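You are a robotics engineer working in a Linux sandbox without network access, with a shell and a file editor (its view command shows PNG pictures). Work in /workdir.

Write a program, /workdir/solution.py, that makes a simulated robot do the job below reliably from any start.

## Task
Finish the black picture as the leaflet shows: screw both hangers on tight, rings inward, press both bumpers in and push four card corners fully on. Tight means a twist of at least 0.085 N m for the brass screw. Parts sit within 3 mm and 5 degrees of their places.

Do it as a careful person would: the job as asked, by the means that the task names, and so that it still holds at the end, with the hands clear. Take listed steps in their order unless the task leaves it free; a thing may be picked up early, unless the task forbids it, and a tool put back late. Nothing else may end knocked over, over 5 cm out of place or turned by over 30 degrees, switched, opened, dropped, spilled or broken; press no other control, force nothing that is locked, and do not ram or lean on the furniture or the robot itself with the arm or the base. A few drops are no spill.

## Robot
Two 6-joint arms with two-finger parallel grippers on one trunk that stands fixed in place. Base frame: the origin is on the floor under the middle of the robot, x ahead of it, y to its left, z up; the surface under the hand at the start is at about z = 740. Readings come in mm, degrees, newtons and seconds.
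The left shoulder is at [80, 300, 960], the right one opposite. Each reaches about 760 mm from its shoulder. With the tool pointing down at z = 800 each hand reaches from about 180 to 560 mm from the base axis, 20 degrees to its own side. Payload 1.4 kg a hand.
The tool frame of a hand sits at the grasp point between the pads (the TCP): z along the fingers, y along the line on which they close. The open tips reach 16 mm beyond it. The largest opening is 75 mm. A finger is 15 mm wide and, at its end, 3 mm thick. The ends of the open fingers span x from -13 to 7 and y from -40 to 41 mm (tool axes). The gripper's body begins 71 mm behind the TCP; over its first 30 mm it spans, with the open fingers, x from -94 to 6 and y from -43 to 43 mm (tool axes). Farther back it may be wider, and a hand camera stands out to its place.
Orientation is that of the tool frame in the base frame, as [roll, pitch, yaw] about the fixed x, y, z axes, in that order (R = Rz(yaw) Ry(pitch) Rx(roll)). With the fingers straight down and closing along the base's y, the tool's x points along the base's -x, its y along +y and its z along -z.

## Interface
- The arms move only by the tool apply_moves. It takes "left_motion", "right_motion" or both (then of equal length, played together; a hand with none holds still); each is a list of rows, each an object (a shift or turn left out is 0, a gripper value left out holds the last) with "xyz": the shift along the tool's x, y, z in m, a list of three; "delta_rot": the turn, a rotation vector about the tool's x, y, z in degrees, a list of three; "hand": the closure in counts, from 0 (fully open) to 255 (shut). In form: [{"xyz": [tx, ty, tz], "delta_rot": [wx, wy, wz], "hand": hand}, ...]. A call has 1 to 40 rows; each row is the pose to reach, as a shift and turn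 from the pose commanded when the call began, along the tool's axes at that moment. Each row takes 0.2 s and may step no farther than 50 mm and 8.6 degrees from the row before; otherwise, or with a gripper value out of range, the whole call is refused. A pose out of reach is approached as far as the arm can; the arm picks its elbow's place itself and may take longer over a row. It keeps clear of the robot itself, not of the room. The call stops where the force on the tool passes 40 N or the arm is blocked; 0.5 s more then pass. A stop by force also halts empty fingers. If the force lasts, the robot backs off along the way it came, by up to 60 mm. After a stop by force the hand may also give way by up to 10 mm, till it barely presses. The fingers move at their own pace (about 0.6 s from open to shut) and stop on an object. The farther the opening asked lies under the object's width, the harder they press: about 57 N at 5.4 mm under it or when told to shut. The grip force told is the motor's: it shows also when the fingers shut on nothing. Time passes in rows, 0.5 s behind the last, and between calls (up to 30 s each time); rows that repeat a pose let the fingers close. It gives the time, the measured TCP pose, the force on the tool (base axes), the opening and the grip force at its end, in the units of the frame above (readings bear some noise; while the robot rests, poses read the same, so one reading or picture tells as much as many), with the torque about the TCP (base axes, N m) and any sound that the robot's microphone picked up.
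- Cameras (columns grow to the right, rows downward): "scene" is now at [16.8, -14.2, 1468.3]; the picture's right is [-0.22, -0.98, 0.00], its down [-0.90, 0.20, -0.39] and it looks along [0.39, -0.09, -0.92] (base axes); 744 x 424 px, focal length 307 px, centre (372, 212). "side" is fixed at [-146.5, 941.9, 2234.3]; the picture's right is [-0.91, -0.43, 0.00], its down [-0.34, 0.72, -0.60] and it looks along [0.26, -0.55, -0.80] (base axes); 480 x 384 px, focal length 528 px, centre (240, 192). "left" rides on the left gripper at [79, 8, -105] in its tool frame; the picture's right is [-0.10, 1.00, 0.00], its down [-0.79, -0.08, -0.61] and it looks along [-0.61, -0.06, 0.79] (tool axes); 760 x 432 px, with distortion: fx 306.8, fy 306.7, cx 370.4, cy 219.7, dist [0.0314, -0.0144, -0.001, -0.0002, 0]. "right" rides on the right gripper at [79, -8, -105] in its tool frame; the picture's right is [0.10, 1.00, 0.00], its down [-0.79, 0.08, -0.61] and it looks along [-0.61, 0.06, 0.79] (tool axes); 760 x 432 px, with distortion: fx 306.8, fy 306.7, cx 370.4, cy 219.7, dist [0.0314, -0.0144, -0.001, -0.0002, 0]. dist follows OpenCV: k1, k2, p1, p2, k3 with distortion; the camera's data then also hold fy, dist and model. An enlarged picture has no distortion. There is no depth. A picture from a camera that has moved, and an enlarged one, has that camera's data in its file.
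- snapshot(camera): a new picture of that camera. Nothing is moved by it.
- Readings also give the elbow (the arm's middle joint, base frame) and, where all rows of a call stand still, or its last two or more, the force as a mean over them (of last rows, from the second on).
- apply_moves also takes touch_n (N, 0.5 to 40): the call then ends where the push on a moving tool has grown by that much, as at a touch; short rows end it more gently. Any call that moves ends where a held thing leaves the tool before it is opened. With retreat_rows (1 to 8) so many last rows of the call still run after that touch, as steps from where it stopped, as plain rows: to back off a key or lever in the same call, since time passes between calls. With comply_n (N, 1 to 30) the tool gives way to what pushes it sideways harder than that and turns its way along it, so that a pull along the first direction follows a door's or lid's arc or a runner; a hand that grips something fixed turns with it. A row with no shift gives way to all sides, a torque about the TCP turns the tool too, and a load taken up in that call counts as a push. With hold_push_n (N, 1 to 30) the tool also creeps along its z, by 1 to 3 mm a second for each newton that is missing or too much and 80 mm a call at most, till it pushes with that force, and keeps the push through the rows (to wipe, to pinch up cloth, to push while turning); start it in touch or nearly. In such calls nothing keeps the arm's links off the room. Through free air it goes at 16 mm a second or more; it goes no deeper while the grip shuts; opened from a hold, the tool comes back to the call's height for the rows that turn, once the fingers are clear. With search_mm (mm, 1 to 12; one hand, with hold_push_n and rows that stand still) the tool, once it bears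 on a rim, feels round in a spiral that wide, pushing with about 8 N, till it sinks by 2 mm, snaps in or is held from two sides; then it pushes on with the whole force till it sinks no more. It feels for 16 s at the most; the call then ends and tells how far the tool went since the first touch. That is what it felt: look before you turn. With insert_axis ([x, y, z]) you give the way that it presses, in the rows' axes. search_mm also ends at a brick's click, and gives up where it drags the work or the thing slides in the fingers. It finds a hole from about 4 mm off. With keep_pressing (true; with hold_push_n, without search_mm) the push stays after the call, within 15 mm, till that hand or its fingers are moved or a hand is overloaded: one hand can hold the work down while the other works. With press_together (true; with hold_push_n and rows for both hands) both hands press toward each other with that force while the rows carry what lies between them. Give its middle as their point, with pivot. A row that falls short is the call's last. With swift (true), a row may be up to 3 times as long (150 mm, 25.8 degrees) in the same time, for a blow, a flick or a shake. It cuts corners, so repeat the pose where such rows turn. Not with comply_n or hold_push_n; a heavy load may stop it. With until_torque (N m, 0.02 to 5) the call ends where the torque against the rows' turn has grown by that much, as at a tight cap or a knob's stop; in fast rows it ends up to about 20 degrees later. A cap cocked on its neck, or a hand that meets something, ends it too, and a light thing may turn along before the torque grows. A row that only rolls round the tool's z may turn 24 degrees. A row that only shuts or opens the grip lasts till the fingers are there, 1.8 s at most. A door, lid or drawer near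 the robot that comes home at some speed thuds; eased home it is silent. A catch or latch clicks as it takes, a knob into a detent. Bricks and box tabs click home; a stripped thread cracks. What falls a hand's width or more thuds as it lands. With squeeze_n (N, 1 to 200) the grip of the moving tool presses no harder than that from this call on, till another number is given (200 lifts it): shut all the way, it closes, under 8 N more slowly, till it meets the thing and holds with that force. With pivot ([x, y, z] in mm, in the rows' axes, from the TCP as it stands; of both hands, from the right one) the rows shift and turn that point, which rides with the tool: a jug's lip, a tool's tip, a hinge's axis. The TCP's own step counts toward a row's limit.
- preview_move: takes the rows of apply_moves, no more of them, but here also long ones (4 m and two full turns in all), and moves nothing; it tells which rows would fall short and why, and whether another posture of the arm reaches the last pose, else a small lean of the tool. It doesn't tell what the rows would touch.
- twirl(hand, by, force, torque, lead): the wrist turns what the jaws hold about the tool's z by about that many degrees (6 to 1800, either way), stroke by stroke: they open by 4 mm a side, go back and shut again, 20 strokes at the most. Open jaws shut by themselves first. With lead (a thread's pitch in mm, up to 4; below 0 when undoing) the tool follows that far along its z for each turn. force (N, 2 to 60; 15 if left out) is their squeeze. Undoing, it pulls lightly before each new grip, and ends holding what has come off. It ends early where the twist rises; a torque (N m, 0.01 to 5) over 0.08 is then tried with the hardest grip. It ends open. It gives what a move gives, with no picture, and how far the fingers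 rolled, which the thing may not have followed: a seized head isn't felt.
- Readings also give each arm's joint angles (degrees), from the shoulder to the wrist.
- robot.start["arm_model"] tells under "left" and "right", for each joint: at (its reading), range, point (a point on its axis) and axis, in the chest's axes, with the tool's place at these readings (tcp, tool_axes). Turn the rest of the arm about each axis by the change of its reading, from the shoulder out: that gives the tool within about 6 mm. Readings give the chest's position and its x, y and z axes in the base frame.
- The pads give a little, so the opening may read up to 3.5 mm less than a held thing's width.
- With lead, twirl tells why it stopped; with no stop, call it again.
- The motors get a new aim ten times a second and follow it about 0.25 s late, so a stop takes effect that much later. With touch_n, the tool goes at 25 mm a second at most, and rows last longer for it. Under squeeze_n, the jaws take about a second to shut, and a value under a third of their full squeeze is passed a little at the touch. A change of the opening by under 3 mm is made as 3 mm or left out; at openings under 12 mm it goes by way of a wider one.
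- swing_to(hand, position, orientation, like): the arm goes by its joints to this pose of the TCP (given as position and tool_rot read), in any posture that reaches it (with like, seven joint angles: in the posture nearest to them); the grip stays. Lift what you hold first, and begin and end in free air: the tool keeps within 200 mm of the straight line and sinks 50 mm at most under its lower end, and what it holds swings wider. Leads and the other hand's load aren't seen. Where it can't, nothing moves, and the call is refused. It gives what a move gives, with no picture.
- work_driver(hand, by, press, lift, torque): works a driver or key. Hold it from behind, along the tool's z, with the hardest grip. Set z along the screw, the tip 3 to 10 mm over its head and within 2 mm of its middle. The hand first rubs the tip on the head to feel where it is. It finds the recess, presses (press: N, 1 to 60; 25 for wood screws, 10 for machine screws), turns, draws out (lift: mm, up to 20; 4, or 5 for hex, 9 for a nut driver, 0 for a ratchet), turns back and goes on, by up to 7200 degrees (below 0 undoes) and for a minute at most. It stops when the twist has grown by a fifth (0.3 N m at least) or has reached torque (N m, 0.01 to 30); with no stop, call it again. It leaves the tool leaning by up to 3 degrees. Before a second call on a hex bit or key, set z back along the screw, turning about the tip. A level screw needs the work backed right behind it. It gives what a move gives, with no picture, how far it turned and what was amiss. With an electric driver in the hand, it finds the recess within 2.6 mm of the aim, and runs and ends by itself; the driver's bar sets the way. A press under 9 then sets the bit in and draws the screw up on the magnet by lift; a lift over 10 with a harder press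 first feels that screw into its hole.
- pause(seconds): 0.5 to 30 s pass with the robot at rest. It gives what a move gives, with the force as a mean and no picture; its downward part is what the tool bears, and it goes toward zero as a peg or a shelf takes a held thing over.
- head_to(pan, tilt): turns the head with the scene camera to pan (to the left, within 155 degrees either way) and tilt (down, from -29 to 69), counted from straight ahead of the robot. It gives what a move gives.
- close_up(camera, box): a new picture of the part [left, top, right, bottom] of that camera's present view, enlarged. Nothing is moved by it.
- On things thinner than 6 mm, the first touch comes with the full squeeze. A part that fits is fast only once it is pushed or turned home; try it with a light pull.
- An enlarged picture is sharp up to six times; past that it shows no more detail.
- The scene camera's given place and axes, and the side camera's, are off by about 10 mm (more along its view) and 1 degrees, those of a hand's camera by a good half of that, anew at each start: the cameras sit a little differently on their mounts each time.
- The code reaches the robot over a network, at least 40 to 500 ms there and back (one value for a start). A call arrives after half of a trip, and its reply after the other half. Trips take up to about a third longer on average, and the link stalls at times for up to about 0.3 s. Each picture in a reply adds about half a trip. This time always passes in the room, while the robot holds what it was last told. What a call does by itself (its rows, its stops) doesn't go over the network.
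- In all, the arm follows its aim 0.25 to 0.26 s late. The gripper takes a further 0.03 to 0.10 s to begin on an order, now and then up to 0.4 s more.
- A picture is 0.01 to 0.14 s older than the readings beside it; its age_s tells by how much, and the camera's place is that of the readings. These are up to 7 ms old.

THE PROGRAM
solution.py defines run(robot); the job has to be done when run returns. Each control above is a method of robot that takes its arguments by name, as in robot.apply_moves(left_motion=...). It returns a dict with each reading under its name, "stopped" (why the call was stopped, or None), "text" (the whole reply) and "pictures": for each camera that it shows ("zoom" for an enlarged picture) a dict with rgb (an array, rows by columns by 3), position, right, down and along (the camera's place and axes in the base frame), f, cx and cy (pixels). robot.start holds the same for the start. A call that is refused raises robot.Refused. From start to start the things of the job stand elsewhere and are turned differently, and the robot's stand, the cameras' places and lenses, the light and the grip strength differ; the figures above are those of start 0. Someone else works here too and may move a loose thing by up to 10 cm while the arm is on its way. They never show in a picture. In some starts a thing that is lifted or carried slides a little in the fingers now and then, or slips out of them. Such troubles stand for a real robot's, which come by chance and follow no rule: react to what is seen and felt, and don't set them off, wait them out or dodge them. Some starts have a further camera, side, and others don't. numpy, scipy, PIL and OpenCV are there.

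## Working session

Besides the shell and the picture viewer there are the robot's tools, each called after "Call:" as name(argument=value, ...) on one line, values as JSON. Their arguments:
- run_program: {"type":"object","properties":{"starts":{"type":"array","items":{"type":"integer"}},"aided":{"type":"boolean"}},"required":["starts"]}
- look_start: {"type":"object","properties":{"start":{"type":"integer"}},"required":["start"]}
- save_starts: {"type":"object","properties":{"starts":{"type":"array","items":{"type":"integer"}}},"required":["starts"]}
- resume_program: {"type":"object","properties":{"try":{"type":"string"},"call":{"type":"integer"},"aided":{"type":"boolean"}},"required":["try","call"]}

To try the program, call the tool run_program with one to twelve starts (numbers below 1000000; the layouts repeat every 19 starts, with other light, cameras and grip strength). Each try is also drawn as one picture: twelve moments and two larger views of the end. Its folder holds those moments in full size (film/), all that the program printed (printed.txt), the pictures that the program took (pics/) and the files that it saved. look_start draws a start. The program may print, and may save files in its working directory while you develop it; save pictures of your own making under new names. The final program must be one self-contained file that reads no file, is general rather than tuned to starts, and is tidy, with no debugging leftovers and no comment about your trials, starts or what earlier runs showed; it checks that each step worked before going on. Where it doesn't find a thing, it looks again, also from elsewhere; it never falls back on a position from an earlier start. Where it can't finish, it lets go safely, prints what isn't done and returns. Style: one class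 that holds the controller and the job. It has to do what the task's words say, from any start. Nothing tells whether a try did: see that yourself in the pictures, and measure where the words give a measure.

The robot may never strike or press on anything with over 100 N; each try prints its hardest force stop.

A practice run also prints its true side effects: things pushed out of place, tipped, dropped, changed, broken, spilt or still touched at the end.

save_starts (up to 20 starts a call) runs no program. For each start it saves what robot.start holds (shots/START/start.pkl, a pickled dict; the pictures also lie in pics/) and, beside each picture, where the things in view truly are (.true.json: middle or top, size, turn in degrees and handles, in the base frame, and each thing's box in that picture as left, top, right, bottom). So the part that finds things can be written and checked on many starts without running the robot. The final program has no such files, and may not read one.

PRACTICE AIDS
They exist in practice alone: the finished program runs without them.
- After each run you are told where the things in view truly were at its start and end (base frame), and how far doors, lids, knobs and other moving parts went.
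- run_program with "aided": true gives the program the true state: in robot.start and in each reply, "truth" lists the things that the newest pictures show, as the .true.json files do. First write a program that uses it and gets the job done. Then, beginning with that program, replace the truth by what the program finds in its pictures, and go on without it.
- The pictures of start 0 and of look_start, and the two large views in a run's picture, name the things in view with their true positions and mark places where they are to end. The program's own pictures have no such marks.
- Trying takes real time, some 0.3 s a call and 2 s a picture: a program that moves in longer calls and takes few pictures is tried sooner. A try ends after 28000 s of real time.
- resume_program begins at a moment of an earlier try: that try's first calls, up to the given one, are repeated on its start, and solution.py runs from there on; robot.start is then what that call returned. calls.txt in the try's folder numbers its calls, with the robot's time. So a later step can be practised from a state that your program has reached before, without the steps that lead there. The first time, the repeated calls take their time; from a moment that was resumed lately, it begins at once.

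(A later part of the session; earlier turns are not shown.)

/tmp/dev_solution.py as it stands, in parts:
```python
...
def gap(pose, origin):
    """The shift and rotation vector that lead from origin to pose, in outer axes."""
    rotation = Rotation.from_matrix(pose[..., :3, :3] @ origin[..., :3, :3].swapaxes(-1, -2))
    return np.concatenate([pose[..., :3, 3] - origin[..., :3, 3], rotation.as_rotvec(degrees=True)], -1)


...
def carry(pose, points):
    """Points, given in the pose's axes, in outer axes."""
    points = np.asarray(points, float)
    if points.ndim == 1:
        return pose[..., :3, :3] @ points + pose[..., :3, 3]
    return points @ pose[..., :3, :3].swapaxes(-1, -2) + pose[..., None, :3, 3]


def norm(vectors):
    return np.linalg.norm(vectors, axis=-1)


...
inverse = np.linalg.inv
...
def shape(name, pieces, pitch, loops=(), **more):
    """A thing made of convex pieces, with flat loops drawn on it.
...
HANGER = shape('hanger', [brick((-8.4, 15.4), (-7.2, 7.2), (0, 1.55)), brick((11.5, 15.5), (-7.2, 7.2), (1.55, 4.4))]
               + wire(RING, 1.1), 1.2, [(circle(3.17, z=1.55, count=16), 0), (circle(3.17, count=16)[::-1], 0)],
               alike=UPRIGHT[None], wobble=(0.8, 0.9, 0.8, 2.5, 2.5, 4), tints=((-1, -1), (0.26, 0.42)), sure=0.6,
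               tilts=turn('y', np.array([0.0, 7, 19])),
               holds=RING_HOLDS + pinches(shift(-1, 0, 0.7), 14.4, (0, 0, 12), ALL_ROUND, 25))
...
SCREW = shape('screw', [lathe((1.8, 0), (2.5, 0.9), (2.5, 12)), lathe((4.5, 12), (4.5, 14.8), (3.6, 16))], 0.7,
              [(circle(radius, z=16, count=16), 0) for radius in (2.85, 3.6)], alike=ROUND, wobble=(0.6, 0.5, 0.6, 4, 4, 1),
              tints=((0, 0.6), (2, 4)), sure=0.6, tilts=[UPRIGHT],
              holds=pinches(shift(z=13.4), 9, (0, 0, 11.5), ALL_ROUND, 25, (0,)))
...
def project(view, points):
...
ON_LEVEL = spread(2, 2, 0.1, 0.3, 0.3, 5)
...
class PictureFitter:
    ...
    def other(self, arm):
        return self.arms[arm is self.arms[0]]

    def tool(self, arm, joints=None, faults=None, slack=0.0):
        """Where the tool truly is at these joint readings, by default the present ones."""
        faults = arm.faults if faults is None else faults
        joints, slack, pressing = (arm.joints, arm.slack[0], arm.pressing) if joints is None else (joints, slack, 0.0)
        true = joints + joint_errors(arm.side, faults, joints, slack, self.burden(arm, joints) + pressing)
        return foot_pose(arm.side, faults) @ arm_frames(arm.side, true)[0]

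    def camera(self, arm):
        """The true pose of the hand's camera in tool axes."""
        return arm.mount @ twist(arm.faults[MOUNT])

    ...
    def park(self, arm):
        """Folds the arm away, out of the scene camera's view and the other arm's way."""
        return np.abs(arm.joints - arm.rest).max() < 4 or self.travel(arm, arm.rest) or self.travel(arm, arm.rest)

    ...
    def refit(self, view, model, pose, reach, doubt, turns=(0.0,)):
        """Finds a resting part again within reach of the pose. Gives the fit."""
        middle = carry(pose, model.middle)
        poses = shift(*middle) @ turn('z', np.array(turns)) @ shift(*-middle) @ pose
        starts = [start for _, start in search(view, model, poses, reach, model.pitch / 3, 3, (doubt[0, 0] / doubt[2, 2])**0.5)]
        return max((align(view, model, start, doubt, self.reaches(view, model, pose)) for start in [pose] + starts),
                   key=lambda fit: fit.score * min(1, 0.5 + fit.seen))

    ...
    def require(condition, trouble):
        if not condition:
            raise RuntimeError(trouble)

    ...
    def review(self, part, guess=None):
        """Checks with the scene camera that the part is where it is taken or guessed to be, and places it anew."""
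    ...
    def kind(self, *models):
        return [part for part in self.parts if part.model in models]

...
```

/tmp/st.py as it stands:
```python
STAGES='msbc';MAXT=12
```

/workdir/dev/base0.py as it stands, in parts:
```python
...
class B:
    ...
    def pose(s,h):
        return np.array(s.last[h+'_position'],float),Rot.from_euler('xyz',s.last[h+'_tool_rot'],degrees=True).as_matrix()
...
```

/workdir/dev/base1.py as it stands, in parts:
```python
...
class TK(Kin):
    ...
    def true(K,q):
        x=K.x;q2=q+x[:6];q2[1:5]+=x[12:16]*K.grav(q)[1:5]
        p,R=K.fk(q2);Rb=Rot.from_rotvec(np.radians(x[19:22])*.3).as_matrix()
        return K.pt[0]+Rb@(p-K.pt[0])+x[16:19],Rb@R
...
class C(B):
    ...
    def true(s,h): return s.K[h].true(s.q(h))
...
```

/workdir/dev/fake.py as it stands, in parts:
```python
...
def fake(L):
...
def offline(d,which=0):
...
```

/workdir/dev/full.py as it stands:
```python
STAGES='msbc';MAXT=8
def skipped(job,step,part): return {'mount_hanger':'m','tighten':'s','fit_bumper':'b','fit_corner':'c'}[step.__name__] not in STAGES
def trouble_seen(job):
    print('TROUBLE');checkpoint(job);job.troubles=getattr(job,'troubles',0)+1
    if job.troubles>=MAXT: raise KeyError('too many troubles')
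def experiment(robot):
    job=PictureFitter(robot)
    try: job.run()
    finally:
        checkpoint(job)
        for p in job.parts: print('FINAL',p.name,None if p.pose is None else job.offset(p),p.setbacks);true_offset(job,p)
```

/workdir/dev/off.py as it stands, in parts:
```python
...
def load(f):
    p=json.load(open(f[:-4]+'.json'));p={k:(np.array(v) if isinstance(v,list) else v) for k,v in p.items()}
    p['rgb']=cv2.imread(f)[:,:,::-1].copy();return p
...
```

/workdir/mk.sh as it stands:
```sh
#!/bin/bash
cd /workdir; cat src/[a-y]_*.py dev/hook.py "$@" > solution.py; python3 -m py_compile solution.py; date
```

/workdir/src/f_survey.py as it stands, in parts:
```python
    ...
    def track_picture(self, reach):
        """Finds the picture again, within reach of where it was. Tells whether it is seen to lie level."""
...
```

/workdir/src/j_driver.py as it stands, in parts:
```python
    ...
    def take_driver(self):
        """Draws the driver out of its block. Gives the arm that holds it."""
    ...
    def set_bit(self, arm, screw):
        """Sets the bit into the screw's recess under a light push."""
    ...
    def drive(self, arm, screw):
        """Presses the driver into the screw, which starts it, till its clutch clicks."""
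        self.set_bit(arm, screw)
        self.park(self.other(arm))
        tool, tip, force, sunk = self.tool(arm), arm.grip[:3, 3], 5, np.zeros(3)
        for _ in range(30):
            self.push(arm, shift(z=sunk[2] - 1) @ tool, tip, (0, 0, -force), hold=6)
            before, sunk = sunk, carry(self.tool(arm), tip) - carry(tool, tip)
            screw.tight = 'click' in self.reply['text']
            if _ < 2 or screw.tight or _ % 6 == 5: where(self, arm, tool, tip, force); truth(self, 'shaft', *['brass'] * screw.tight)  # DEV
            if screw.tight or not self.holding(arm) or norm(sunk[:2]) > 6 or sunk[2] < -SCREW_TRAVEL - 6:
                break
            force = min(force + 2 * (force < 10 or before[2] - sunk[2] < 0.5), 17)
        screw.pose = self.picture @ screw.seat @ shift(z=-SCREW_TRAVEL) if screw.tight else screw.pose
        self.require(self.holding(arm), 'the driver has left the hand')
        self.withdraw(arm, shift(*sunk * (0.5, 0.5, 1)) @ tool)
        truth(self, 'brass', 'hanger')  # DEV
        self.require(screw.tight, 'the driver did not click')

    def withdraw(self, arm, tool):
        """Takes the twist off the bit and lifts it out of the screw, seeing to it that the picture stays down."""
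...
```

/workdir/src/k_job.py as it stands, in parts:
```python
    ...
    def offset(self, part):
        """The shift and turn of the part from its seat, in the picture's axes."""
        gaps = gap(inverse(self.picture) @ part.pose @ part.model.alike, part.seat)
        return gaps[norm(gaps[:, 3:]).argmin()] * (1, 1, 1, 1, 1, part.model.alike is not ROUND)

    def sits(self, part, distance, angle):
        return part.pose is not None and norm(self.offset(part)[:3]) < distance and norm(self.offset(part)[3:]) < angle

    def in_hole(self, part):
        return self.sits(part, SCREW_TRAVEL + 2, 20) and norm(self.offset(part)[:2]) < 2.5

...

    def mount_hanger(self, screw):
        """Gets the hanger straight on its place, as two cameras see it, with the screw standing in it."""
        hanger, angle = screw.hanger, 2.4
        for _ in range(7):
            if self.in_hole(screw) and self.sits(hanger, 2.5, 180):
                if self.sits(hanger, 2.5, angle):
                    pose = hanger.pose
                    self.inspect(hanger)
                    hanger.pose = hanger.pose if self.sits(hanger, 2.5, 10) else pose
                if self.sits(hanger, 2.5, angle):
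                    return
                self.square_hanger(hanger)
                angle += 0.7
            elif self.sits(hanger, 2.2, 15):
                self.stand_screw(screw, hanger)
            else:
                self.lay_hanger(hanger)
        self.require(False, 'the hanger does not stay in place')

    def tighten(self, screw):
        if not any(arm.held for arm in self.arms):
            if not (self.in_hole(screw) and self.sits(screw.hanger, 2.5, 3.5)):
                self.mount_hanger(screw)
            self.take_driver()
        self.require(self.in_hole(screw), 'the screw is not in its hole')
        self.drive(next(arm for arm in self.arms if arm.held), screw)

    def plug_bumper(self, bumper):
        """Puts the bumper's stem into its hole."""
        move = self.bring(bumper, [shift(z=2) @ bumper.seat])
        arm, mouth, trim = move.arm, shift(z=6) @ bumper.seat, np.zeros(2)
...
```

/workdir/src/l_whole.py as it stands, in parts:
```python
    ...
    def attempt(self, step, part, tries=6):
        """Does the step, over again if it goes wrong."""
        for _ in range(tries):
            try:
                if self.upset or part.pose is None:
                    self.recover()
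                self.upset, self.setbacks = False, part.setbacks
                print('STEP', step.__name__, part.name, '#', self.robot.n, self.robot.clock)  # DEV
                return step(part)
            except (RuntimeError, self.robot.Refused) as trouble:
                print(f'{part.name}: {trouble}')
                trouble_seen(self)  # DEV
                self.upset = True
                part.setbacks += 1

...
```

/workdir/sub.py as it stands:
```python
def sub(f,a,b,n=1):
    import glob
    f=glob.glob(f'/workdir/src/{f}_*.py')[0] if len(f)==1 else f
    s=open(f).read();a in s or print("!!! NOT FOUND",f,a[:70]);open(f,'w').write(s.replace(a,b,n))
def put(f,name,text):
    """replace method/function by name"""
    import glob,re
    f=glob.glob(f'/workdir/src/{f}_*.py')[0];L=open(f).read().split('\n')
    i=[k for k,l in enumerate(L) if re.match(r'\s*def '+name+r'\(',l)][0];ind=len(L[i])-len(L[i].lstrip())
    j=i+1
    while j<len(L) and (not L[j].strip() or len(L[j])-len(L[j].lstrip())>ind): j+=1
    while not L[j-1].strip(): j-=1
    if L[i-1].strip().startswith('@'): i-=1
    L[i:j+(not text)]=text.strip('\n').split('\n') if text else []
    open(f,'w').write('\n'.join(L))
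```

View /tmp/m.png

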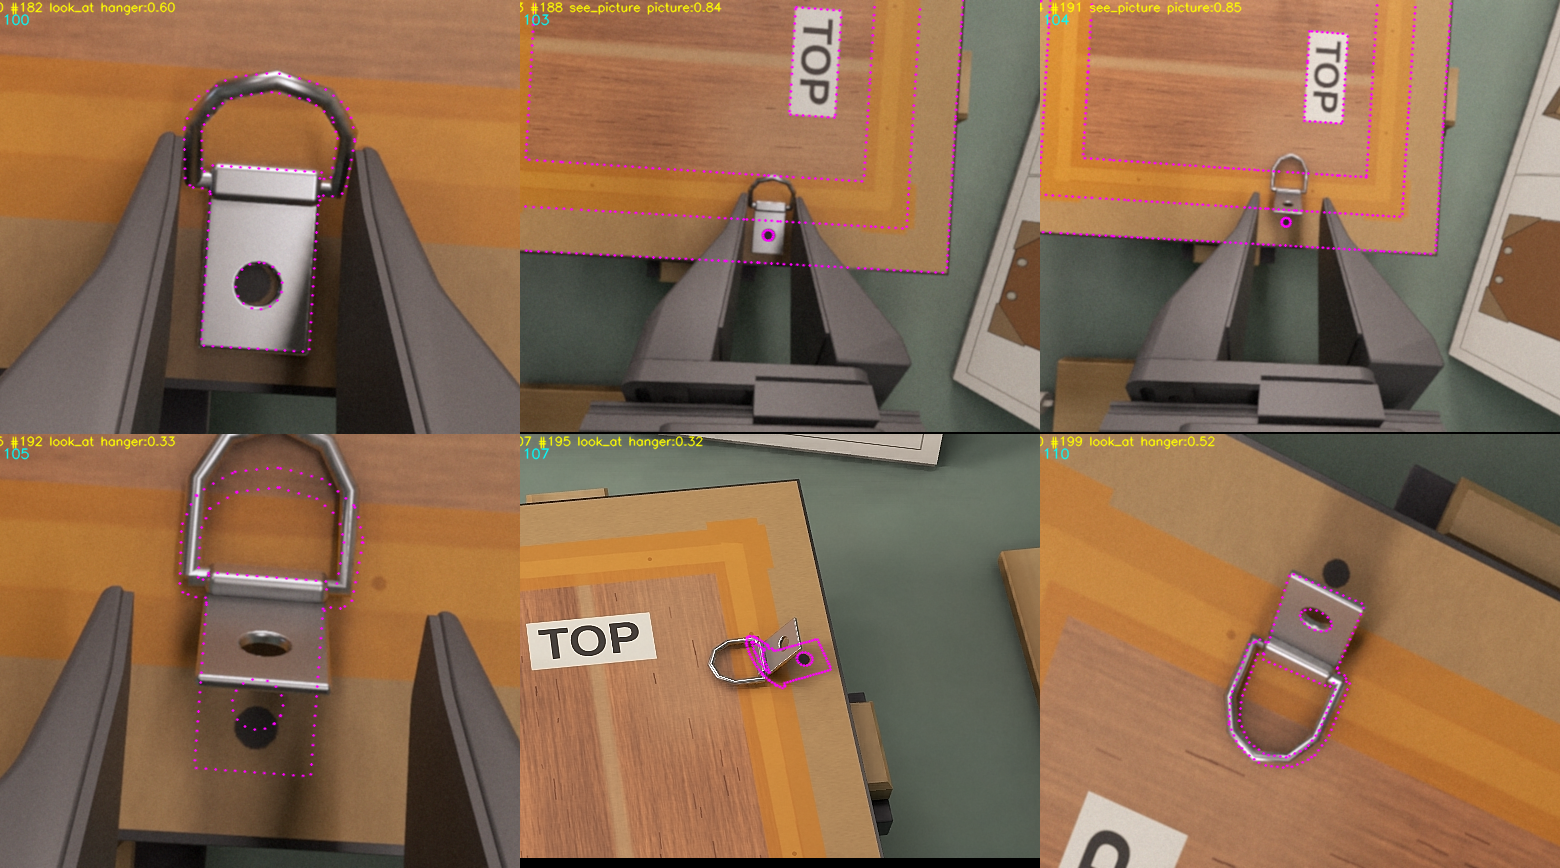

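```bash
cd /workdir && ls runs/051_start98/pics | sed -n '150,170p'; python3 - <<'EOF'
import glob,json
last=None
for f in sorted(glob.glob('/workdir/runs/051_start98/pics/*.true.json'),key=lambda f:int(f.split('/')[-1].split('_')[0])):
    for t in json.load(open(f))['things']:
        if t['name']=='strap hanger' and t['centre'][1]>90:
            s=(t['centre'],t['yaw'])
            if s!=last: print(f.split('/')[-1],s)
            last=s
EOF
sed -n '170,196p' runs/051_start98/out.txt | cut -c1-150
```

```text
201_zoom.png
202_zoom.json
202_zoom.png
204_zoom.json
204_zoom.png
207_zoom.json
207_zoom.png
209_zoom.json
209_zoom.png
215_zoom.json
215_zoom.png
217_zoom.json
217_zoom.png
226_zoom.json
226_zoom.png
228_zoom.json
228_zoom.png
231_zoom.json
231_zoom.png
239_zoom.json
239_zoom.png
STEP tighten left screw # 266 386.0
   driver [-0.38 -0.79  2.26 -0.21 -0.09  0.36] 0.83 v 116 -65.0
   driver [-1.26 -1.43  0.9  -0.29 -0.1   0.94] 0.82 v 117 -65.0
== checkpoint  call 278 t=404.7
FINAL left hanger [-0.84  0.24 -0.01  0.08 -0.03 -0.39] 0
      TRUE [ 0.  -1.  -0.3] yaw -94.0 tilt 0
FINAL right hanger [-0.73 -0.52  0.04 -0.11 -0.23 -1.04] 0
      TRUE [ 0.  -1.  -0.3] yaw 89.0 tilt 0
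FINAL left screw [ 0.  0. -0.  0.  0. -0.] 0
      TRUE [0. 0. 0.] yaw 137.0 tilt 0
FINAL right screw [-0.2   0.01  0.    0.49 -0.4  -0.  ] 0
      TRUE [0. 0. 0.] yaw 83.0 tilt 0
FINAL left bumper [  40.15 -481.88  -62.48   75.75  163.16   -0.  ] 0
      TRUE [  40.  -482.   -77.8] yaw -169.0 tilt 180
FINAL right bumper [   5.35 -264.62  -78.      0.44   -0.24    0.  ] 0
      TRUE [  40.  -422.   -77.8] yaw -169.0 tilt 180
FINAL upper left corner [-11.5  303.35 -63.38  85.73 -33.65  36.68] 0
      TRUE [-10.75 200.25 -59.  ] yaw -178.0 tilt 90
FINAL upper right corner [-127.44  445.89  -63.56  -84.09  -36.53  -33.47] 0
      TRUE [-10.75 351.75 -59.  ] yaw -178.0 tilt 90
FINAL lower left corner [188.54 203.25 -63.35  84.51  36.99 -33.46] 0
      TRUE [ 74.75 196.25 -59.  ] yaw -178.0 tilt 90
FINAL lower right corner [ 72.53 345.8  -63.48 -85.5   33.64  37.06] 0
      TRUE [ 74.75 347.75 -59.  ] yaw -178.0 tilt 90
Traceback (most recent call last):
  File "solution.py", line 2496, in run
    try: experiment(spy)
```

```bash
cd /workdir && cat > /tmp/t.py <<'EOF'
exec(open('dev/fake.py').read())
job,get=offline('051_start98',-1)
h=job.parts[0];ims=[]
for i in range(68,get.n):
    v=get(i);u=project(v,carry(h.pose,HANGER.middle));H,W=v.image.shape[:2]
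    if carry(inverse(v.pose),h.pose[:3,3])[2]>50 and 10<u[0]<W-10 and 10<u[1]<H-10:
        f=job.refit(v,HANGER,h.pose,5,ON_LEVEL,np.arange(-9.,10,3))
        r=int(28*v.focal[0]/norm(h.pose[:3,3]-v.pose[:3,3]))
        print(i,v.info['call'],v.info['by'],v.info['arm'],gap(f.pose,h.pose).round(1),round(f.score,2),round(f.seen,2),r)
EOF
python3 /tmp/t.py; sed -n '99,133p' runs/051_start98/out.txt | grep -v "picture" | sed 's/  */ /g; s/np.float64//g' | cut -c1-170
```

```text
68 169 see_picture left [-0.1 -1.7  0.  -0.  -0.   3.1] 0.56 1.0 52
69 170 look_at left [-0.3 -0.8 -0.   0.1 -0.   1.1] 0.53 1.0 215
70 172 track_picture None [-0.2 -0.1 -0.  -0.   0.  -0.2] 0.64 1.0 44
71 173 look_at None [-1.   0.6 -0.   0.  -0.  -0.2] 0.63 1.0 56
97 239 see_picture right [-2.3 -2.2 -0.  -0.  -0.  -0.2] 0.63 1.0 30
99 241 see_picture right [-2.3 -2.2 -0.  -0.  -0.   0.1] 0.63 1.0 30
100 243 see_picture right [-1.6 -0.7 -0.   0.  -0.   1.6] 0.66 1.0 30
102 246 see_picture right [-3.  -2.5 -0.   0.  -0.   2.6] 0.63 1.0 30
103 247 see_picture right [-3.  -2.5 -0.   0.1 -0.   2.9] 0.64 1.0 30
104 249 see_picture right [-2.6 -2.6 -0.   0.   0.   1.1] 0.66 1.0 31
105 251 see_picture right [-2.9 -3.5 -0.   0.   0.   1.2] 0.65 1.0 31
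107 254 see_picture right [-2.4 -3.1 -0.   0.  -0.   1.5] 0.66 1.0 31
109 257 see_picture right [-1.3 -5.7 -0.1  0.  -0.  -2.7] 0.68 1.0 31
110 260 see_picture right [-0.  -3.9 -0.   0.  -0.  -2.3] 0.61 1.0 30
112 262 see_picture right [-0.1 -4.  -0.   0.  -0.  -2.3] 0.61 1.0 30
114 265 track_picture None [ 1.  -0.7  0.   0.1  0.  -3.6] 0.65 1.0 44
115 266 look_at None [ 1.1 -1.4  0.  -0.   0.  -3.3] 0.7 1.0 56
 review left hanger [-0.51 -0.25 -0. 0.05 0. -0.76] 0.66 0.79 v 71
STEP mount_hanger right screw # 173 263.3
move right hanger right 21.6 -10.0 1.1 relay # 173 263.3
 first right hanger [-0.64 -0.74 -1.29 0.28 1.06 0.22] 0.71 v 72
 see right hanger [ 0.63 0.19 -0.81 -0.41 0.52 0.41] 0.61 1.0 v 73
 see right hanger [ 0.88 -0.03 -0.68 -0.14 -0.65 1.01] 0.58 0.98 v 74
 pinch 0.75 4 w 21.9 [-0.75 0.1 -0.09 -0.12 -0.23 0.23]
 held [-0.03 -0.07 0.43 0.97 2. 0.21] 0.59 0.59 0.93 21.9 v 75
 held [-0.05 0.25 -0.32 -1.21 2.25 -0.07] 0.63 0.63 0.94 21.9 v 76
move right hanger right 21.6 -40.0 1.02 # 193 295.2
 first right hanger [ 1.22 -3.12 -0.46 0.83 0.38 -0.47] 0.82 v 77
 see right hanger [-0.03 0.52 -1.42 -0.03 0.09 0.25] 0.64 1.0 v 78
 see right hanger [ 0.61 0.15 -1.4 0.22 -1.08 0.19] 0.65 1.0 v 79
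 pinch 0.38 6 w 21.9 [-1.02 -0.05 1.24 0.11 0. 0.16]
 held [-0.84 0.32 -0.9 -0.54 -1.22 -1. ] 0.69 0.69 0.94 21.9 v 80
 held [-0.3 0.05 0.25 -0.04 -0.74 0.06] 0.7 0.7 0.95 21.9 v 81
 swoop [ 0.65 -1.83 3.8 ] # 211
 swoop [ 0.19 -1.17 2.26] # 213
 swoop [ 0.8 -0.41 -0.08] # 215
 held [ 0.24 0.07 -0.19 -0.34 0.3 -0.43] 0.64 0.64 0.94 21.9 v 85
 gauge [ 0.95 -0.52 -0.17]
 slid [ 0.93 -0.51 0.21 0.39 -0.55 0.04] # 218
 slid [ 0.78 -0.4 0.08 0.19 -0.37 -0.4 ] # 221
 slid [ 0.03 -0.35 0.06 0.21 -0.38 -0.42] # 223
 see right hanger [-0.02 -0.32 0.01 -0.06 -0.07 -0.29] 0.63 1.0 v 91
 OFFSET right hanger [-0.02 -0.32 0.01 -0.07 -0.07 -0.29] TRUE [ 0. 0. -0.3] yaw 90.0 tilt 0
move right screw right 9 -30.0 0.66 # 227 338.1
```

```bash
cd /workdir && cat src/i_find.py
```

```text
    # ------------------------------------------------------------ finding the loose parts

    def box_corners(self, box):
        return carry(inverse(box[0]), brick(*np.c_[-box[1], box[1]]))

    def mask_room(self, view, tall=('leaflet', 'driver', 'block')):
        """Hides the robot and the tall things in the view."""
        pieces = [self.box_corners(box) for box in [SHELF] + [box for name, box in self.boxes.items() if name in tall]]
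        for arm in self.arms:
            _, shoulder, elbow, _ = arm_frames(arm.side, arm.joints)
            if norm(view.pose[:3, 3] - self.tool(arm)[:3, 3]) > 160:
                balls = np.vstack([np.c_[self.spheres(arm, arm.joints)], beads(shoulder - (0, 0, 50), elbow, 7, 45)])
                pieces += [ball[:3] + circle(ball[3] + 4) @ view.pose[:3, :3].T for ball in balls]
        for piece in pieces:
            piece = np.linspace(piece[:, None], piece, 9).reshape(-1, 3) if len(piece) == 8 else piece
            ahead = carry(inverse(view.pose), piece)[:, 2] > 25
            hide(view, [piece[ahead]] if ahead.sum() > 2 else [])
        return view

    def level_under(self, points):
        """The height of what a part would rest on at these places."""
        levels = np.full(np.shape(points)[:-1], TABLE_Z)
        for name in ('parts board', 'corner board', 'rack', 'block', 'picture'):
            bottom, top = self.box_corners(self.boxes[name])[:, 2].reshape(4, 2).mean(0)
            over = self.box_distance(self.boxes[name], points * (1, 1, 0) + (0, 0, top - 2)) < 0
            levels[over & (points[..., 2] > bottom - 15)] = top
        return levels

    def sunk(self, model, pose):
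        """How far the part, so posed, reaches into what it rests on."""
        return self.level_under(carry(pose, [model.middle]))[0] - carry(pose, model.points)[:, 2].min()

    def footings(self, view, pixel, model):
        """The places at which the part could stand to show at the pixel."""
        places, around = [], np.vstack([np.zeros(3), circle(0.4 * model.radius + 2, count=6)])
        line = np.vstack([on_level(view, pixel, z) for z in np.arange(TABLE_Z, PICTURE_Z + 30, 4)])
        for level in np.unique(self.level_under(line[:, None] + around)):
            middle = on_level(view, pixel, level + 0.45 * model.radius + 2)[0]
            if level in self.level_under(middle + around) and self.in_sight(view.pose[:3, 3], middle, ('fence',), -6):
                places.append(shift(*middle[:2], level))
        return places

    @staticmethod
    def shows_stem(view, pose):
        """Whether a bumper on end has its stem up; its other end is smooth."""
        middle = carry(pose, (0, 0, 10.8)) + (0, 0, 5.3)
        near = aimed_view(view, middle, np.clip(5.3 * unit(view.pose[:3, 3] - middle)[2] - 1.5, 1.3, 2.9), 0.4)
        shade = np.log(blur(near.image.mean(2), 0.8) + 8)
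        ramp = np.c_[np.indices(shade.shape).reshape(2, -1).T, np.ones(shade.size)]
        return np.std(shade.ravel() - ramp @ np.linalg.pinv(ramp) @ shade.ravel()) > 0.05

    def identify(self, view, model, pixel, guess=None):
        """The best fit of the part near the pixel, posed like the guess or resting in any way."""
        best, cases = Record(score=0.0), [] if guess is None else [(guess[None], -0.06)]
        for (rank, rest), place in itertools.product(enumerate(model.rests), self.footings(view, pixel, model)):
            yaws = np.arange(0.0, 360 / len(model.alike) if abs(rest[2, 2]) > 0.99 else 360, 12 if model.radius > 15 else 20)
            cases.append((place @ turn('z', yaws) @ rest, 0.08 * (rank > (model.alike is not ROUND))))
        reach, level = (0.8 * model.radius, 7) if guess is None else (17, 1.5)
        for poses, handicap in cases:
            for rough, start in search(view, model, poses, reach, model.pitch / 2, 2, level):
                if rough < max(0.25, 0.6 * best.score):
                    continue
                fit = align(view, model, start, spread(2, 2, 2 / level, 2, 2, 6), self.reaches(view, model, start))
                agreement, colour = likeness(view, model, fit.pose)
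                fit.model, fit.score = model, 0.35 * fit.score * fit.seen + 0.65 * agreement - handicap
                fit.score -= 2 * norm(np.clip(tints(colour), *model.tints) - tints(colour))
                fit.score -= 0.06 * (abs(self.sunk(model, fit.pose)) > 3.5)
                if model is BUMPER and abs(start[2, 2]) > 0.95 and unit((view.pose - start)[:3, 3])[2] > 0.6:
                    fit.score += max(handicap, 0) - 0.35 * (self.shows_stem(view, fit.pose) != (start[2, 2] < 0))
                best = max(best, fit, key=lambda fit: fit.score)
        return best

    @staticmethod
    def busy_spots(view):
        """The pixels round which edges run many ways."""
        grain = norm(on_level(view, np.array(view.hidden.shape[::-1]) / 2, BOARD_Z) - view.pose[:3, 3])[0] / view.focal[0]
        field = edge_field(view.image, 5.0) * (view.hidden == 0)
        size, real, imaginary = np.moveaxis(blur(np.dstack([abs(field), field.real, field.imag]), 4 / grain), -1, 0)
        busy = size - np.hypot(real, imaginary)
        peaks = (busy == cv2.dilate(busy, np.ones((int(18 / grain),) * 2))) & (busy > 0.22) & (view.hidden == 0)
        return np.argwhere(peaks)[np.argsort(-busy[peaks]), ::-1].astype(float)[:14]

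    def spot(self, view, models):
        """Fits of the models to whatever stands out in the view and is not known."""
        fits = []
        for pixel in self.busy_spots(self.mask_parts(self.mask_room(view))):
            for model in models:
                fit = self.identify(view, model, pixel)
                if fit.score > model.sure - 0.15 and (fit.score > model.sure or fit.pose[2, 3] < PICTURE_Z - 5):
                    print('   spot', model.name, fit.pose[:3, 3], fit.pose[2, 2].round(2), round(fit.score, 2), 'v', view.index)  # DEV
                    fits.append(fit)
                if fit.score > 0.75:
                    break
        return fits

    def let_down_at(self, place):
        """How often a part was taken to be at the place in vain."""
        return sum(norm(place - other) < 14 for other in self.let_downs)

    def claim(self, fits, allowance):
        """Gives the best of the fits to the parts whose places aren't known."""
        for fit in sorted(fits, key=lambda fit: -fit.score):
            model, middle = fit.model, carry(fit.pose, fit.model.middle)
            doubt = 0.1 * min(self.let_down_at(middle), 2)
            taken = any(norm(middle - carry(part.pose, part.model.middle)) < 0.55 * (model.radius + part.model.radius)
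                        for part in self.parts if part.pose is not None and {model.name, part.model.name} != {'hanger', 'screw'})
            missing = [part for part in self.parts if part.model is model and part.pose is None]
            if missing and not taken and fit.score - doubt > model.sure - allowance:
                min(missing, key=lambda part: norm(part.hint - middle)).pose = fit.pose

    def scan(self, parts, by_hand=False):
        """Looks for the parts round their hints with the scene camera, and then with the hands' where that can't see."""
        models = [model for model in (SCREW, BUMPER, HANGER, CORNER) if any(part.model is model for part in parts)]
        radius = max(model.radius for model in models)
        places = carry(self.picture, np.vstack([brick(np.arange(-220, 221, 20), np.arange(-560, 521, 20), (0,)),
                                                brick((-115, -90, -60, 60, 90, 115), (-92, -75, -55, 55, 75, 92), (-80,))]))
        places[:, 2] = self.level_under(places) + 8
        chance = sum(np.exp(-(norm((places - part.hint)[:, :2]) / width)**2) * 170 / width
                     for part in parts if part.pose is None for width in (70, 170))
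        unseen, fits = np.ones(len(places)), []
        for hand_held, reach in ((False, 55 + 1.8 * radius), (True, 60 + radius))[:1 + by_hand]:
            untried = hand_held | self.in_sight(np.broadcast_to(self.scene_pose[:3, 3], places.shape), places, margin=0)
            for _ in range(10):
                wanted = [model for model in models if any(part.model is model and part.pose is None for part in parts)]
                worth = chance * unseen * untried
                gain = np.exp(-(norm(places[:, None] - places) / reach)**6) @ worth * (1 + 0.1 * self.random.random(len(places)))
                if not wanted or gain.max() < 0.5:
                    break
                centre = places[gain.argmax()]
                near = norm(places - centre) < 0.7 * reach
                arm = self.peer(centre, places[near], worth[near]) if hand_held else None
                untried &= ~near
                if arm or not hand_held:
                    view = self.look(arm, centre + brick((-reach, reach), (-reach, reach), (0,)))
                    fits += self.spot(view, wanted)
                    self.claim(fits, 0)
                    shown = in_view(view, project(view, places[:, None] + circle(radius, count=6))).all(1)
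                    shown &= self.in_sight(np.broadcast_to(view.pose[:3, 3], places.shape), places, margin=8)
                    unseen[shown], untried[shown] = 0.08, False
            self.claim(fits, 0.15 if hand_held == by_hand else 0.04)

    def back_shades(self):
        """The fine shading of the picture's back for the scene camera, and where nothing known covers it."""
        view = self.mask_parts(self.mask_room(self.look(None, carry(self.picture, 1.1 * PICTURE.points))))
        pixels = project(view, carry(self.picture, PICTURE_BACK))
        image = sample(blur(view.image, 1), pixels)
        return np.log(image + 15) - np.log(cv2.medianBlur(image.astype(np.uint8), 61) + 15.0), in_view(view, pixels)

    def litter(self):
        """The places where something unknown lies on the picture's back, the plainest first."""
        shades, seen = self.back_shades()
        near = np.ones((3, 3), np.uint8)
        change = np.maximum(shades - cv2.dilate(self.bare, near), cv2.erode(self.bare, near) - shades).max(2)
        changed = blur(((change > 0.2) * cv2.erode(seen.astype(np.uint8), near, iterations=3)).astype(np.float32), 3) > 0.12
        places = [carry(self.picture, PICTURE_BACK[patch[:, 1], patch[:, 0]].mean(0)) for patch in patches(changed, least=30)]
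        return [place + 8 * unit(self.scene_pose[:3, 3] - place) for place in places]

    def examine(self, place, parts, allowance):
        """Looks closely with a hand's camera whether one of the parts is at the place."""
        models = {part.model.name: part.model for part in parts if part.pose is None}.values()
        arm = self.peer(place, [place], np.ones(1), (150.0, 190.0, 240.0)) if models else None
        if arm:
            view = self.mask_parts(self.look_at(arm, place, 22 + max(model.radius for model in models)))
            fits = [self.identify(view, model, pixel) for model in models
                    for pixel in project(view, place + np.vstack([np.zeros(3), circle(9, count=4)]))]
            print('   examine', place, [(fit.model.name, fit.pose[2, 2].round(2), round(fit.score, 2)) for fit in fits if fit.score > 0.35], 'v', view.index)  # DEV
            self.claim([fit for fit in fits if fit.score > 0], allowance)

    def peer(self, centre, places, worth, distances=(230.0, 280.0)):
        """Takes a hand's camera to where it best sees these places round the centre. Gives the arm, or None."""
        choices = []
        for arm in self.arms:
            self.park(self.other(arm))
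            joints, cameras = self.viewpoints(arm, centre, distances, 18, ('picture',))
            shown = sum(share * self.in_sight(cameras[:, :3, 3], place, margin=8) for place, share in zip(places, worth))
            merits = shown / (worth.sum() + 0.01) - 0.3 * cameras[:, 2, 2] - self.effort(arm, joints) / 1000
            choices += zip(merits, itertools.repeat(arm), joints)
        for _, arm, joints in sorted(choices, key=lambda choice: -choice[0])[:3]:
            if self.travel(arm, joints, FULL_OPENING):
                return arm
        return None
```

```bash
cd /workdir && cat > /tmp/e.py <<'EOF'
exec(open('/workdir/sub.py').read())
sub('k', """    def mount_hanger(self, screw):""", '''    def looks_straight(self, hanger, angle):
        """Whether the hanger lies on its place within the angle, after a look with the scene camera."""
        self.track_picture(5)
        pose = hanger.pose
        self.review(hanger)
        hanger.pose = hanger.pose if self.sits(hanger, 2.5, 20) else pose
        return self.sits(hanger, 2.5, angle)

    def mount_hanger(self, screw):''')
sub('k', """                    pose = hanger.pose
                    self.inspect(hanger)
                    hanger.pose = hanger.pose if self.sits(hanger, 2.5, 10) else pose
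                if self.sits(hanger, 2.5, angle):
                    return
""", """                    self.clear_view()
                    if self.looks_straight(hanger, angle):
                        return
""")
put('k','tighten','''    def tighten(self, screw):
        """Drives the screw home. The loose hangers are checked first, since work on one may jolt the other."""
        if not any(arm.held for arm in self.arms):
            for loose in self.kind(SCREW):
                if loose is screw or self.in_hole(loose) and not loose.tight:
                    if not (self.in_hole(loose) and self.sits(loose.hanger, 2.5, 20) and self.looks_straight(loose.hanger, 3)):
                        self.mount_hanger(loose)
            self.take_driver()
        self.require(self.in_hole(screw), 'the screw is not in its hole')
        self.drive(next(arm for arm in self.arms if arm.held), screw)
''')
sub('j', """        tool, tip, force, sunk = self.tool(arm), arm.grip[:3, 3], 5, np.zeros(3)
""", """        tool, tip, force, sunk = self.tool(arm), arm.grip[:3, 3], 5, np.zeros(3)
        if screw.setbacks < 3 and not self.looks_straight(screw.hanger, 4):
            self.withdraw(arm, tool)
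            self.require(False, 'the hanger has turned')
""")
put('l','inspect','''    def clear_view(self):
        for arm in self.arms:
            self.require(not arm.held and self.park(arm), 'the hands are not clear')

    def inspect(self, part):
        """Looks at the fitted part once more, with the hands clear."""
        self.clear_view()
        self.track_picture(5)
        self.review(part)
''')
sub('l', """            except (RuntimeError, self.robot.Refused) as trouble:
                print(f'{part.name}: {trouble}')
""", """            except Exception as trouble:
                print(f'{part.name}: {trouble}')
                if not isinstance(trouble, RuntimeError): traceback.print_exc(file=sys.stdout)  # DEV
""")
EOF
python3 /tmp/e.py; grep -n "def track_picture" -A32 src/f_survey.py; grep -n "def place_picture" -A16 src/f_survey.py; grep -n "Record(" src/*.py | cut -c1-140
```

```text
44:    def track_picture(self, reach):
45-        """Finds the picture again, within reach of where it was. Tells whether it is seen to lie level."""
46-        view = self.mask_room(self.look(None, carry(self.picture, (1.1 + reach / 100) * PICTURE.points)))
47-        starts = [self.picture]
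48-        if reach > 10:
49-            starts += [pose for _, pose in search(view, PICTURE, self.picture @ turn('z', np.arange(-40.0, 41, 2)), reach, 2.0)]
50-        else:
51-            self.mask_parts(view)
52-        fit = max((align(view, PICTURE, start, spread(4, 4, 0.02, 0.02, 0.02, 2), (10, 6, 3, 2)) for start in starts),
53-                  key=lambda fit: fit.score)
54-        tilt = norm(gap(align(view, PICTURE, fit.pose, spread(2, 2, 3, 2, 2, 1), (12, 8, 5, 3, 2)).pose, fit.pose)[3:5])
55-        print('   track', gap(fit.pose, self.picture), round(fit.score, 2) * (tilt < 0.5), round(fit.seen, 2), 'tilt', round(tilt, 2), 'v', view.index)  # DEV
56-        level = fit.score > 0.5 and tilt < 1
57-        if level and fit.seen > 0.25:
58-            self.place_picture(fit.pose)
59-        return level
60-
61-    @staticmethod
62-    def match(view, model, poses, reach, grain):
63-        """The best fit of a large upright thing near the poses."""
64-        fits = [align(view, model, pose, spread(8, 8, 2, 0.3, 0.3, 4), (4, 3, 2))
65-                for _, pose in search(view, model, poses, reach, grain, 3)]
66-        return max(fits, key=lambda fit: fit.score)
67-
68-    def find_board(self, view, model, evidence, places):
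69-        """The best fit of a board where the plan view speaks for it."""
70-        length, width, _ = model.points.max(0)
71-        _, pose = match_pattern(evidence, places, [(-length, length, width, 1)], heading(self.picture) + np.arange(-30, 31, 3))
72-        for reach, skew in ((40, 6.0), (150, 24.0)):
73-            fit = self.match(view, model, pose @ turn('z', np.arange(-skew, skew + 1, 2)), reach, 2.5)
74-            near = self.look(None, carry(fit.pose, 1.08 * model.points))
75-            hide(near, [self.box_corners(SHELF)])
76-            fit = max((align(near, model, start, spread(3, 3, 0.5, 0.2, 0.2, 1), (8, 6, 4, 2))
33:    def place_picture(self, pose):
34-        """Notes where the picture is; what is on it has gone with it."""
35-        pose = shift(*pose[:2, 3], PICTURE_Z) @ turn('z', heading(pose))
36-        for part in self.parts:
37-            if part.pose is not None and self.box_distance(self.boxes['picture'], part.pose[:3, 3]) < 20:
38-                part.pose = pose @ inverse(self.picture) @ part.pose
39-        self.picture = pose
40-        self.set_box('picture', pose, (*-PICTURE_HALF, -PICTURE_THICKNESS), (*PICTURE_HALF, 0))
41-        self.set_box('cradle', pose, CRADLE.points.min(0), CRADLE.points.max(0))
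42-        self.set_box('cradle across', pose, (-22, -114, -84), (22, 114, -10))
43-
44-    def track_picture(self, reach):
45-        """Finds the picture again, within reach of where it was. Tells whether it is seen to lie level."""
46-        view = self.mask_room(self.look(None, carry(self.picture, (1.1 + reach / 100) * PICTURE.points)))
47-        starts = [self.picture]
48-        if reach > 10:
49-            starts += [pose for _, pose in search(view, PICTURE, self.picture @ turn('z', np.arange(-40.0, 41, 2)), reach, 2.0)]
src/b_shapes.py:41:    return Record(name=name, pieces=pieces, loops=loops, pitch=pitch, points=points, few=few,
src/b_shapes.py:51:    return [Record(grip=inverse(place @ DOWN @ turn('y', pitch) @ turn('z', flip) @ shift(*np.negative(pad))),
src/c_vision.py:5:    return Record(image=picture['rgb'].astype(np.float32), pose=pose, hidden=np.zeros(picture['rgb'].shape[:2], np.uint8),
src/c_vision.py:57:    return Record(image=image, pose=pose_of(view.pose[:3, 3], axes), focal=np.full(2, focal),
src/c_vision.py:223:            return Record(pose=prior, doubt=inverse(firmness), score=0.0, seen=0.0)
src/c_vision.py:237:    return Record(pose=pose, doubt=doubt, score=score, seen=seen.mean())
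src/d_motion.py:26:        return Record(name=name, side=side, mount=inverse(read) @ self.given_pose(picture),
src/e_look.py:54:        arm.sightings.append(Record(joints=arm.joints, slack=arm.slack[0], seen=inverse(view.pose) @ fit.pose,
src/e_look.py:67:            arm.finger_sighting = Record(seen=inverse(arm.mount) @ fit.pose,
src/g_plan.py:43:        moves, holds = [Record(merit=-1.0)] * len(poses), holds or part.model.holds
src/g_plan.py:57:                    moves[index] = Record(merit=merit[index, best], arm=arm, hold=holds[usable[best]],
src/i_find.py:54:        best, cases = Record(score=0.0), [] if guess is None else [(guess[None], -0.06)]
src/j_driver.py:80:            lookout = Record(looker=looker, model=model, pose=pose, point=point, tool=self.tool(arm),
src/j_driver.py:126:        hold = Record(grip=arm.grip, opening=arm.opening, worth=1, graze=0)
src/l_whole.py:102:            self.parts.append(Record(name=f'{row}{"left" if seat[1, 3] > 0 else "right"} {model.name}', model=model, seat
src/l_whole.py:132:        self.attempt(self.draw_picture, Record(name='cradle', model=CRADLE, pose=self.picture, setbacks=0), 2)
```

```bash
cd /workdir && cat > /tmp/t.py <<'EOF'
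exec(open('dev/fake.py').read())
job,get=offline('051_start98',-1)
arm=job.arms[0];arm.held=job.driver
class Stop(Exception): pass
def ap(*a,**k): raise Stop
job.approach=ap
try: job.set_bit(arm,job.parts[2])
except Stop: print('set_bit ok')
arm.held=None
for a in job.arms: a.joints=a.rest
job.look=lambda *a:get(114);job.look_at=lambda *a:get(115)
job.clear_view();print(job.looks_straight(job.parts[0],3),job.offset(job.parts[0]),job.looks_straight(job.parts[1],3))
try: job.tighten(job.parts[2])
except Stop: traceback.print_exc()
EOF
python3 /tmp/t.py 2>&1 | tail -30; ./mk.sh dev/full.py /tmp/st.py
```

```text
set_bit ok
Traceback (most recent call last):
  File "/tmp/t.py", line 12, in <module>
    job.clear_view();print(job.looks_straight(job.parts[0],3),job.offset(job.parts[0]),job.looks_straight(job.parts[1],3))
                           ~~~~~~~~~~~~~~~~~~^^^^^^^^^^^^^^^^
  File "<string>", line 2124, in looks_straight
  File "<string>", line 1121, in track_picture
  File "<string>", line 1638, in mask_room
  File "<string>", line 724, in tool
  File "<string>", line 891, in burden
AttributeError: 'NoneType' object has no attribute 'model'
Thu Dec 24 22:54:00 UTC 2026
```

```bash
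cd /workdir && sed -i 's/^arm.held=None/arm.held=None;arm.weight=0/' /tmp/t.py; python3 /tmp/t.py 2>&1 | tail -22 | cut -c1-150
```

```text
Traceback (most recent call last):
  File "/tmp/t.py", line 13, in <module>
    try: job.tighten(job.parts[2])
         ~~~~~~~~~~~^^^^^^^^^^^^^^
  File "<string>", line 2153, in tighten
  File "<string>", line 2139, in mount_hanger
  File "<string>", line 2104, in square_hanger
  File "/tmp/t.py", line 5, in ap
    def ap(*a,**k): raise Stop
                    ^^^^^^^^^^
Stop
set_bit ok
   track [ 0. -0. -0. -0.  0. -0.] 0.89 0.87 tilt 0.37 v 1114
   review left hanger [ 1.11 -1.34  0.   -0.02  0.03 -3.29] 0.72 0.77 v 1115
   track [ 0. -0. -0. -0.  0.  0.] 0.89 0.87 tilt 0.38 v 1114
   review right hanger [ 0.03 -0.03 -0.   -0.03 -0.01  0.11] 0.75 0.81 v 1115
False [ 0.28 -1.09 -0.01  0.05  0.   -3.68] True
   track [ 0. -0. -0. -0.  0. -0.] 0.89 0.87 tilt 0.38 v 1114
   review left hanger [ 0.02 -0.02 -0.   -0.03  0.02 -0.13] 0.74 0.77 v 1115
square left hanger left 21.6 -30.0 1.08 # 0 0
```

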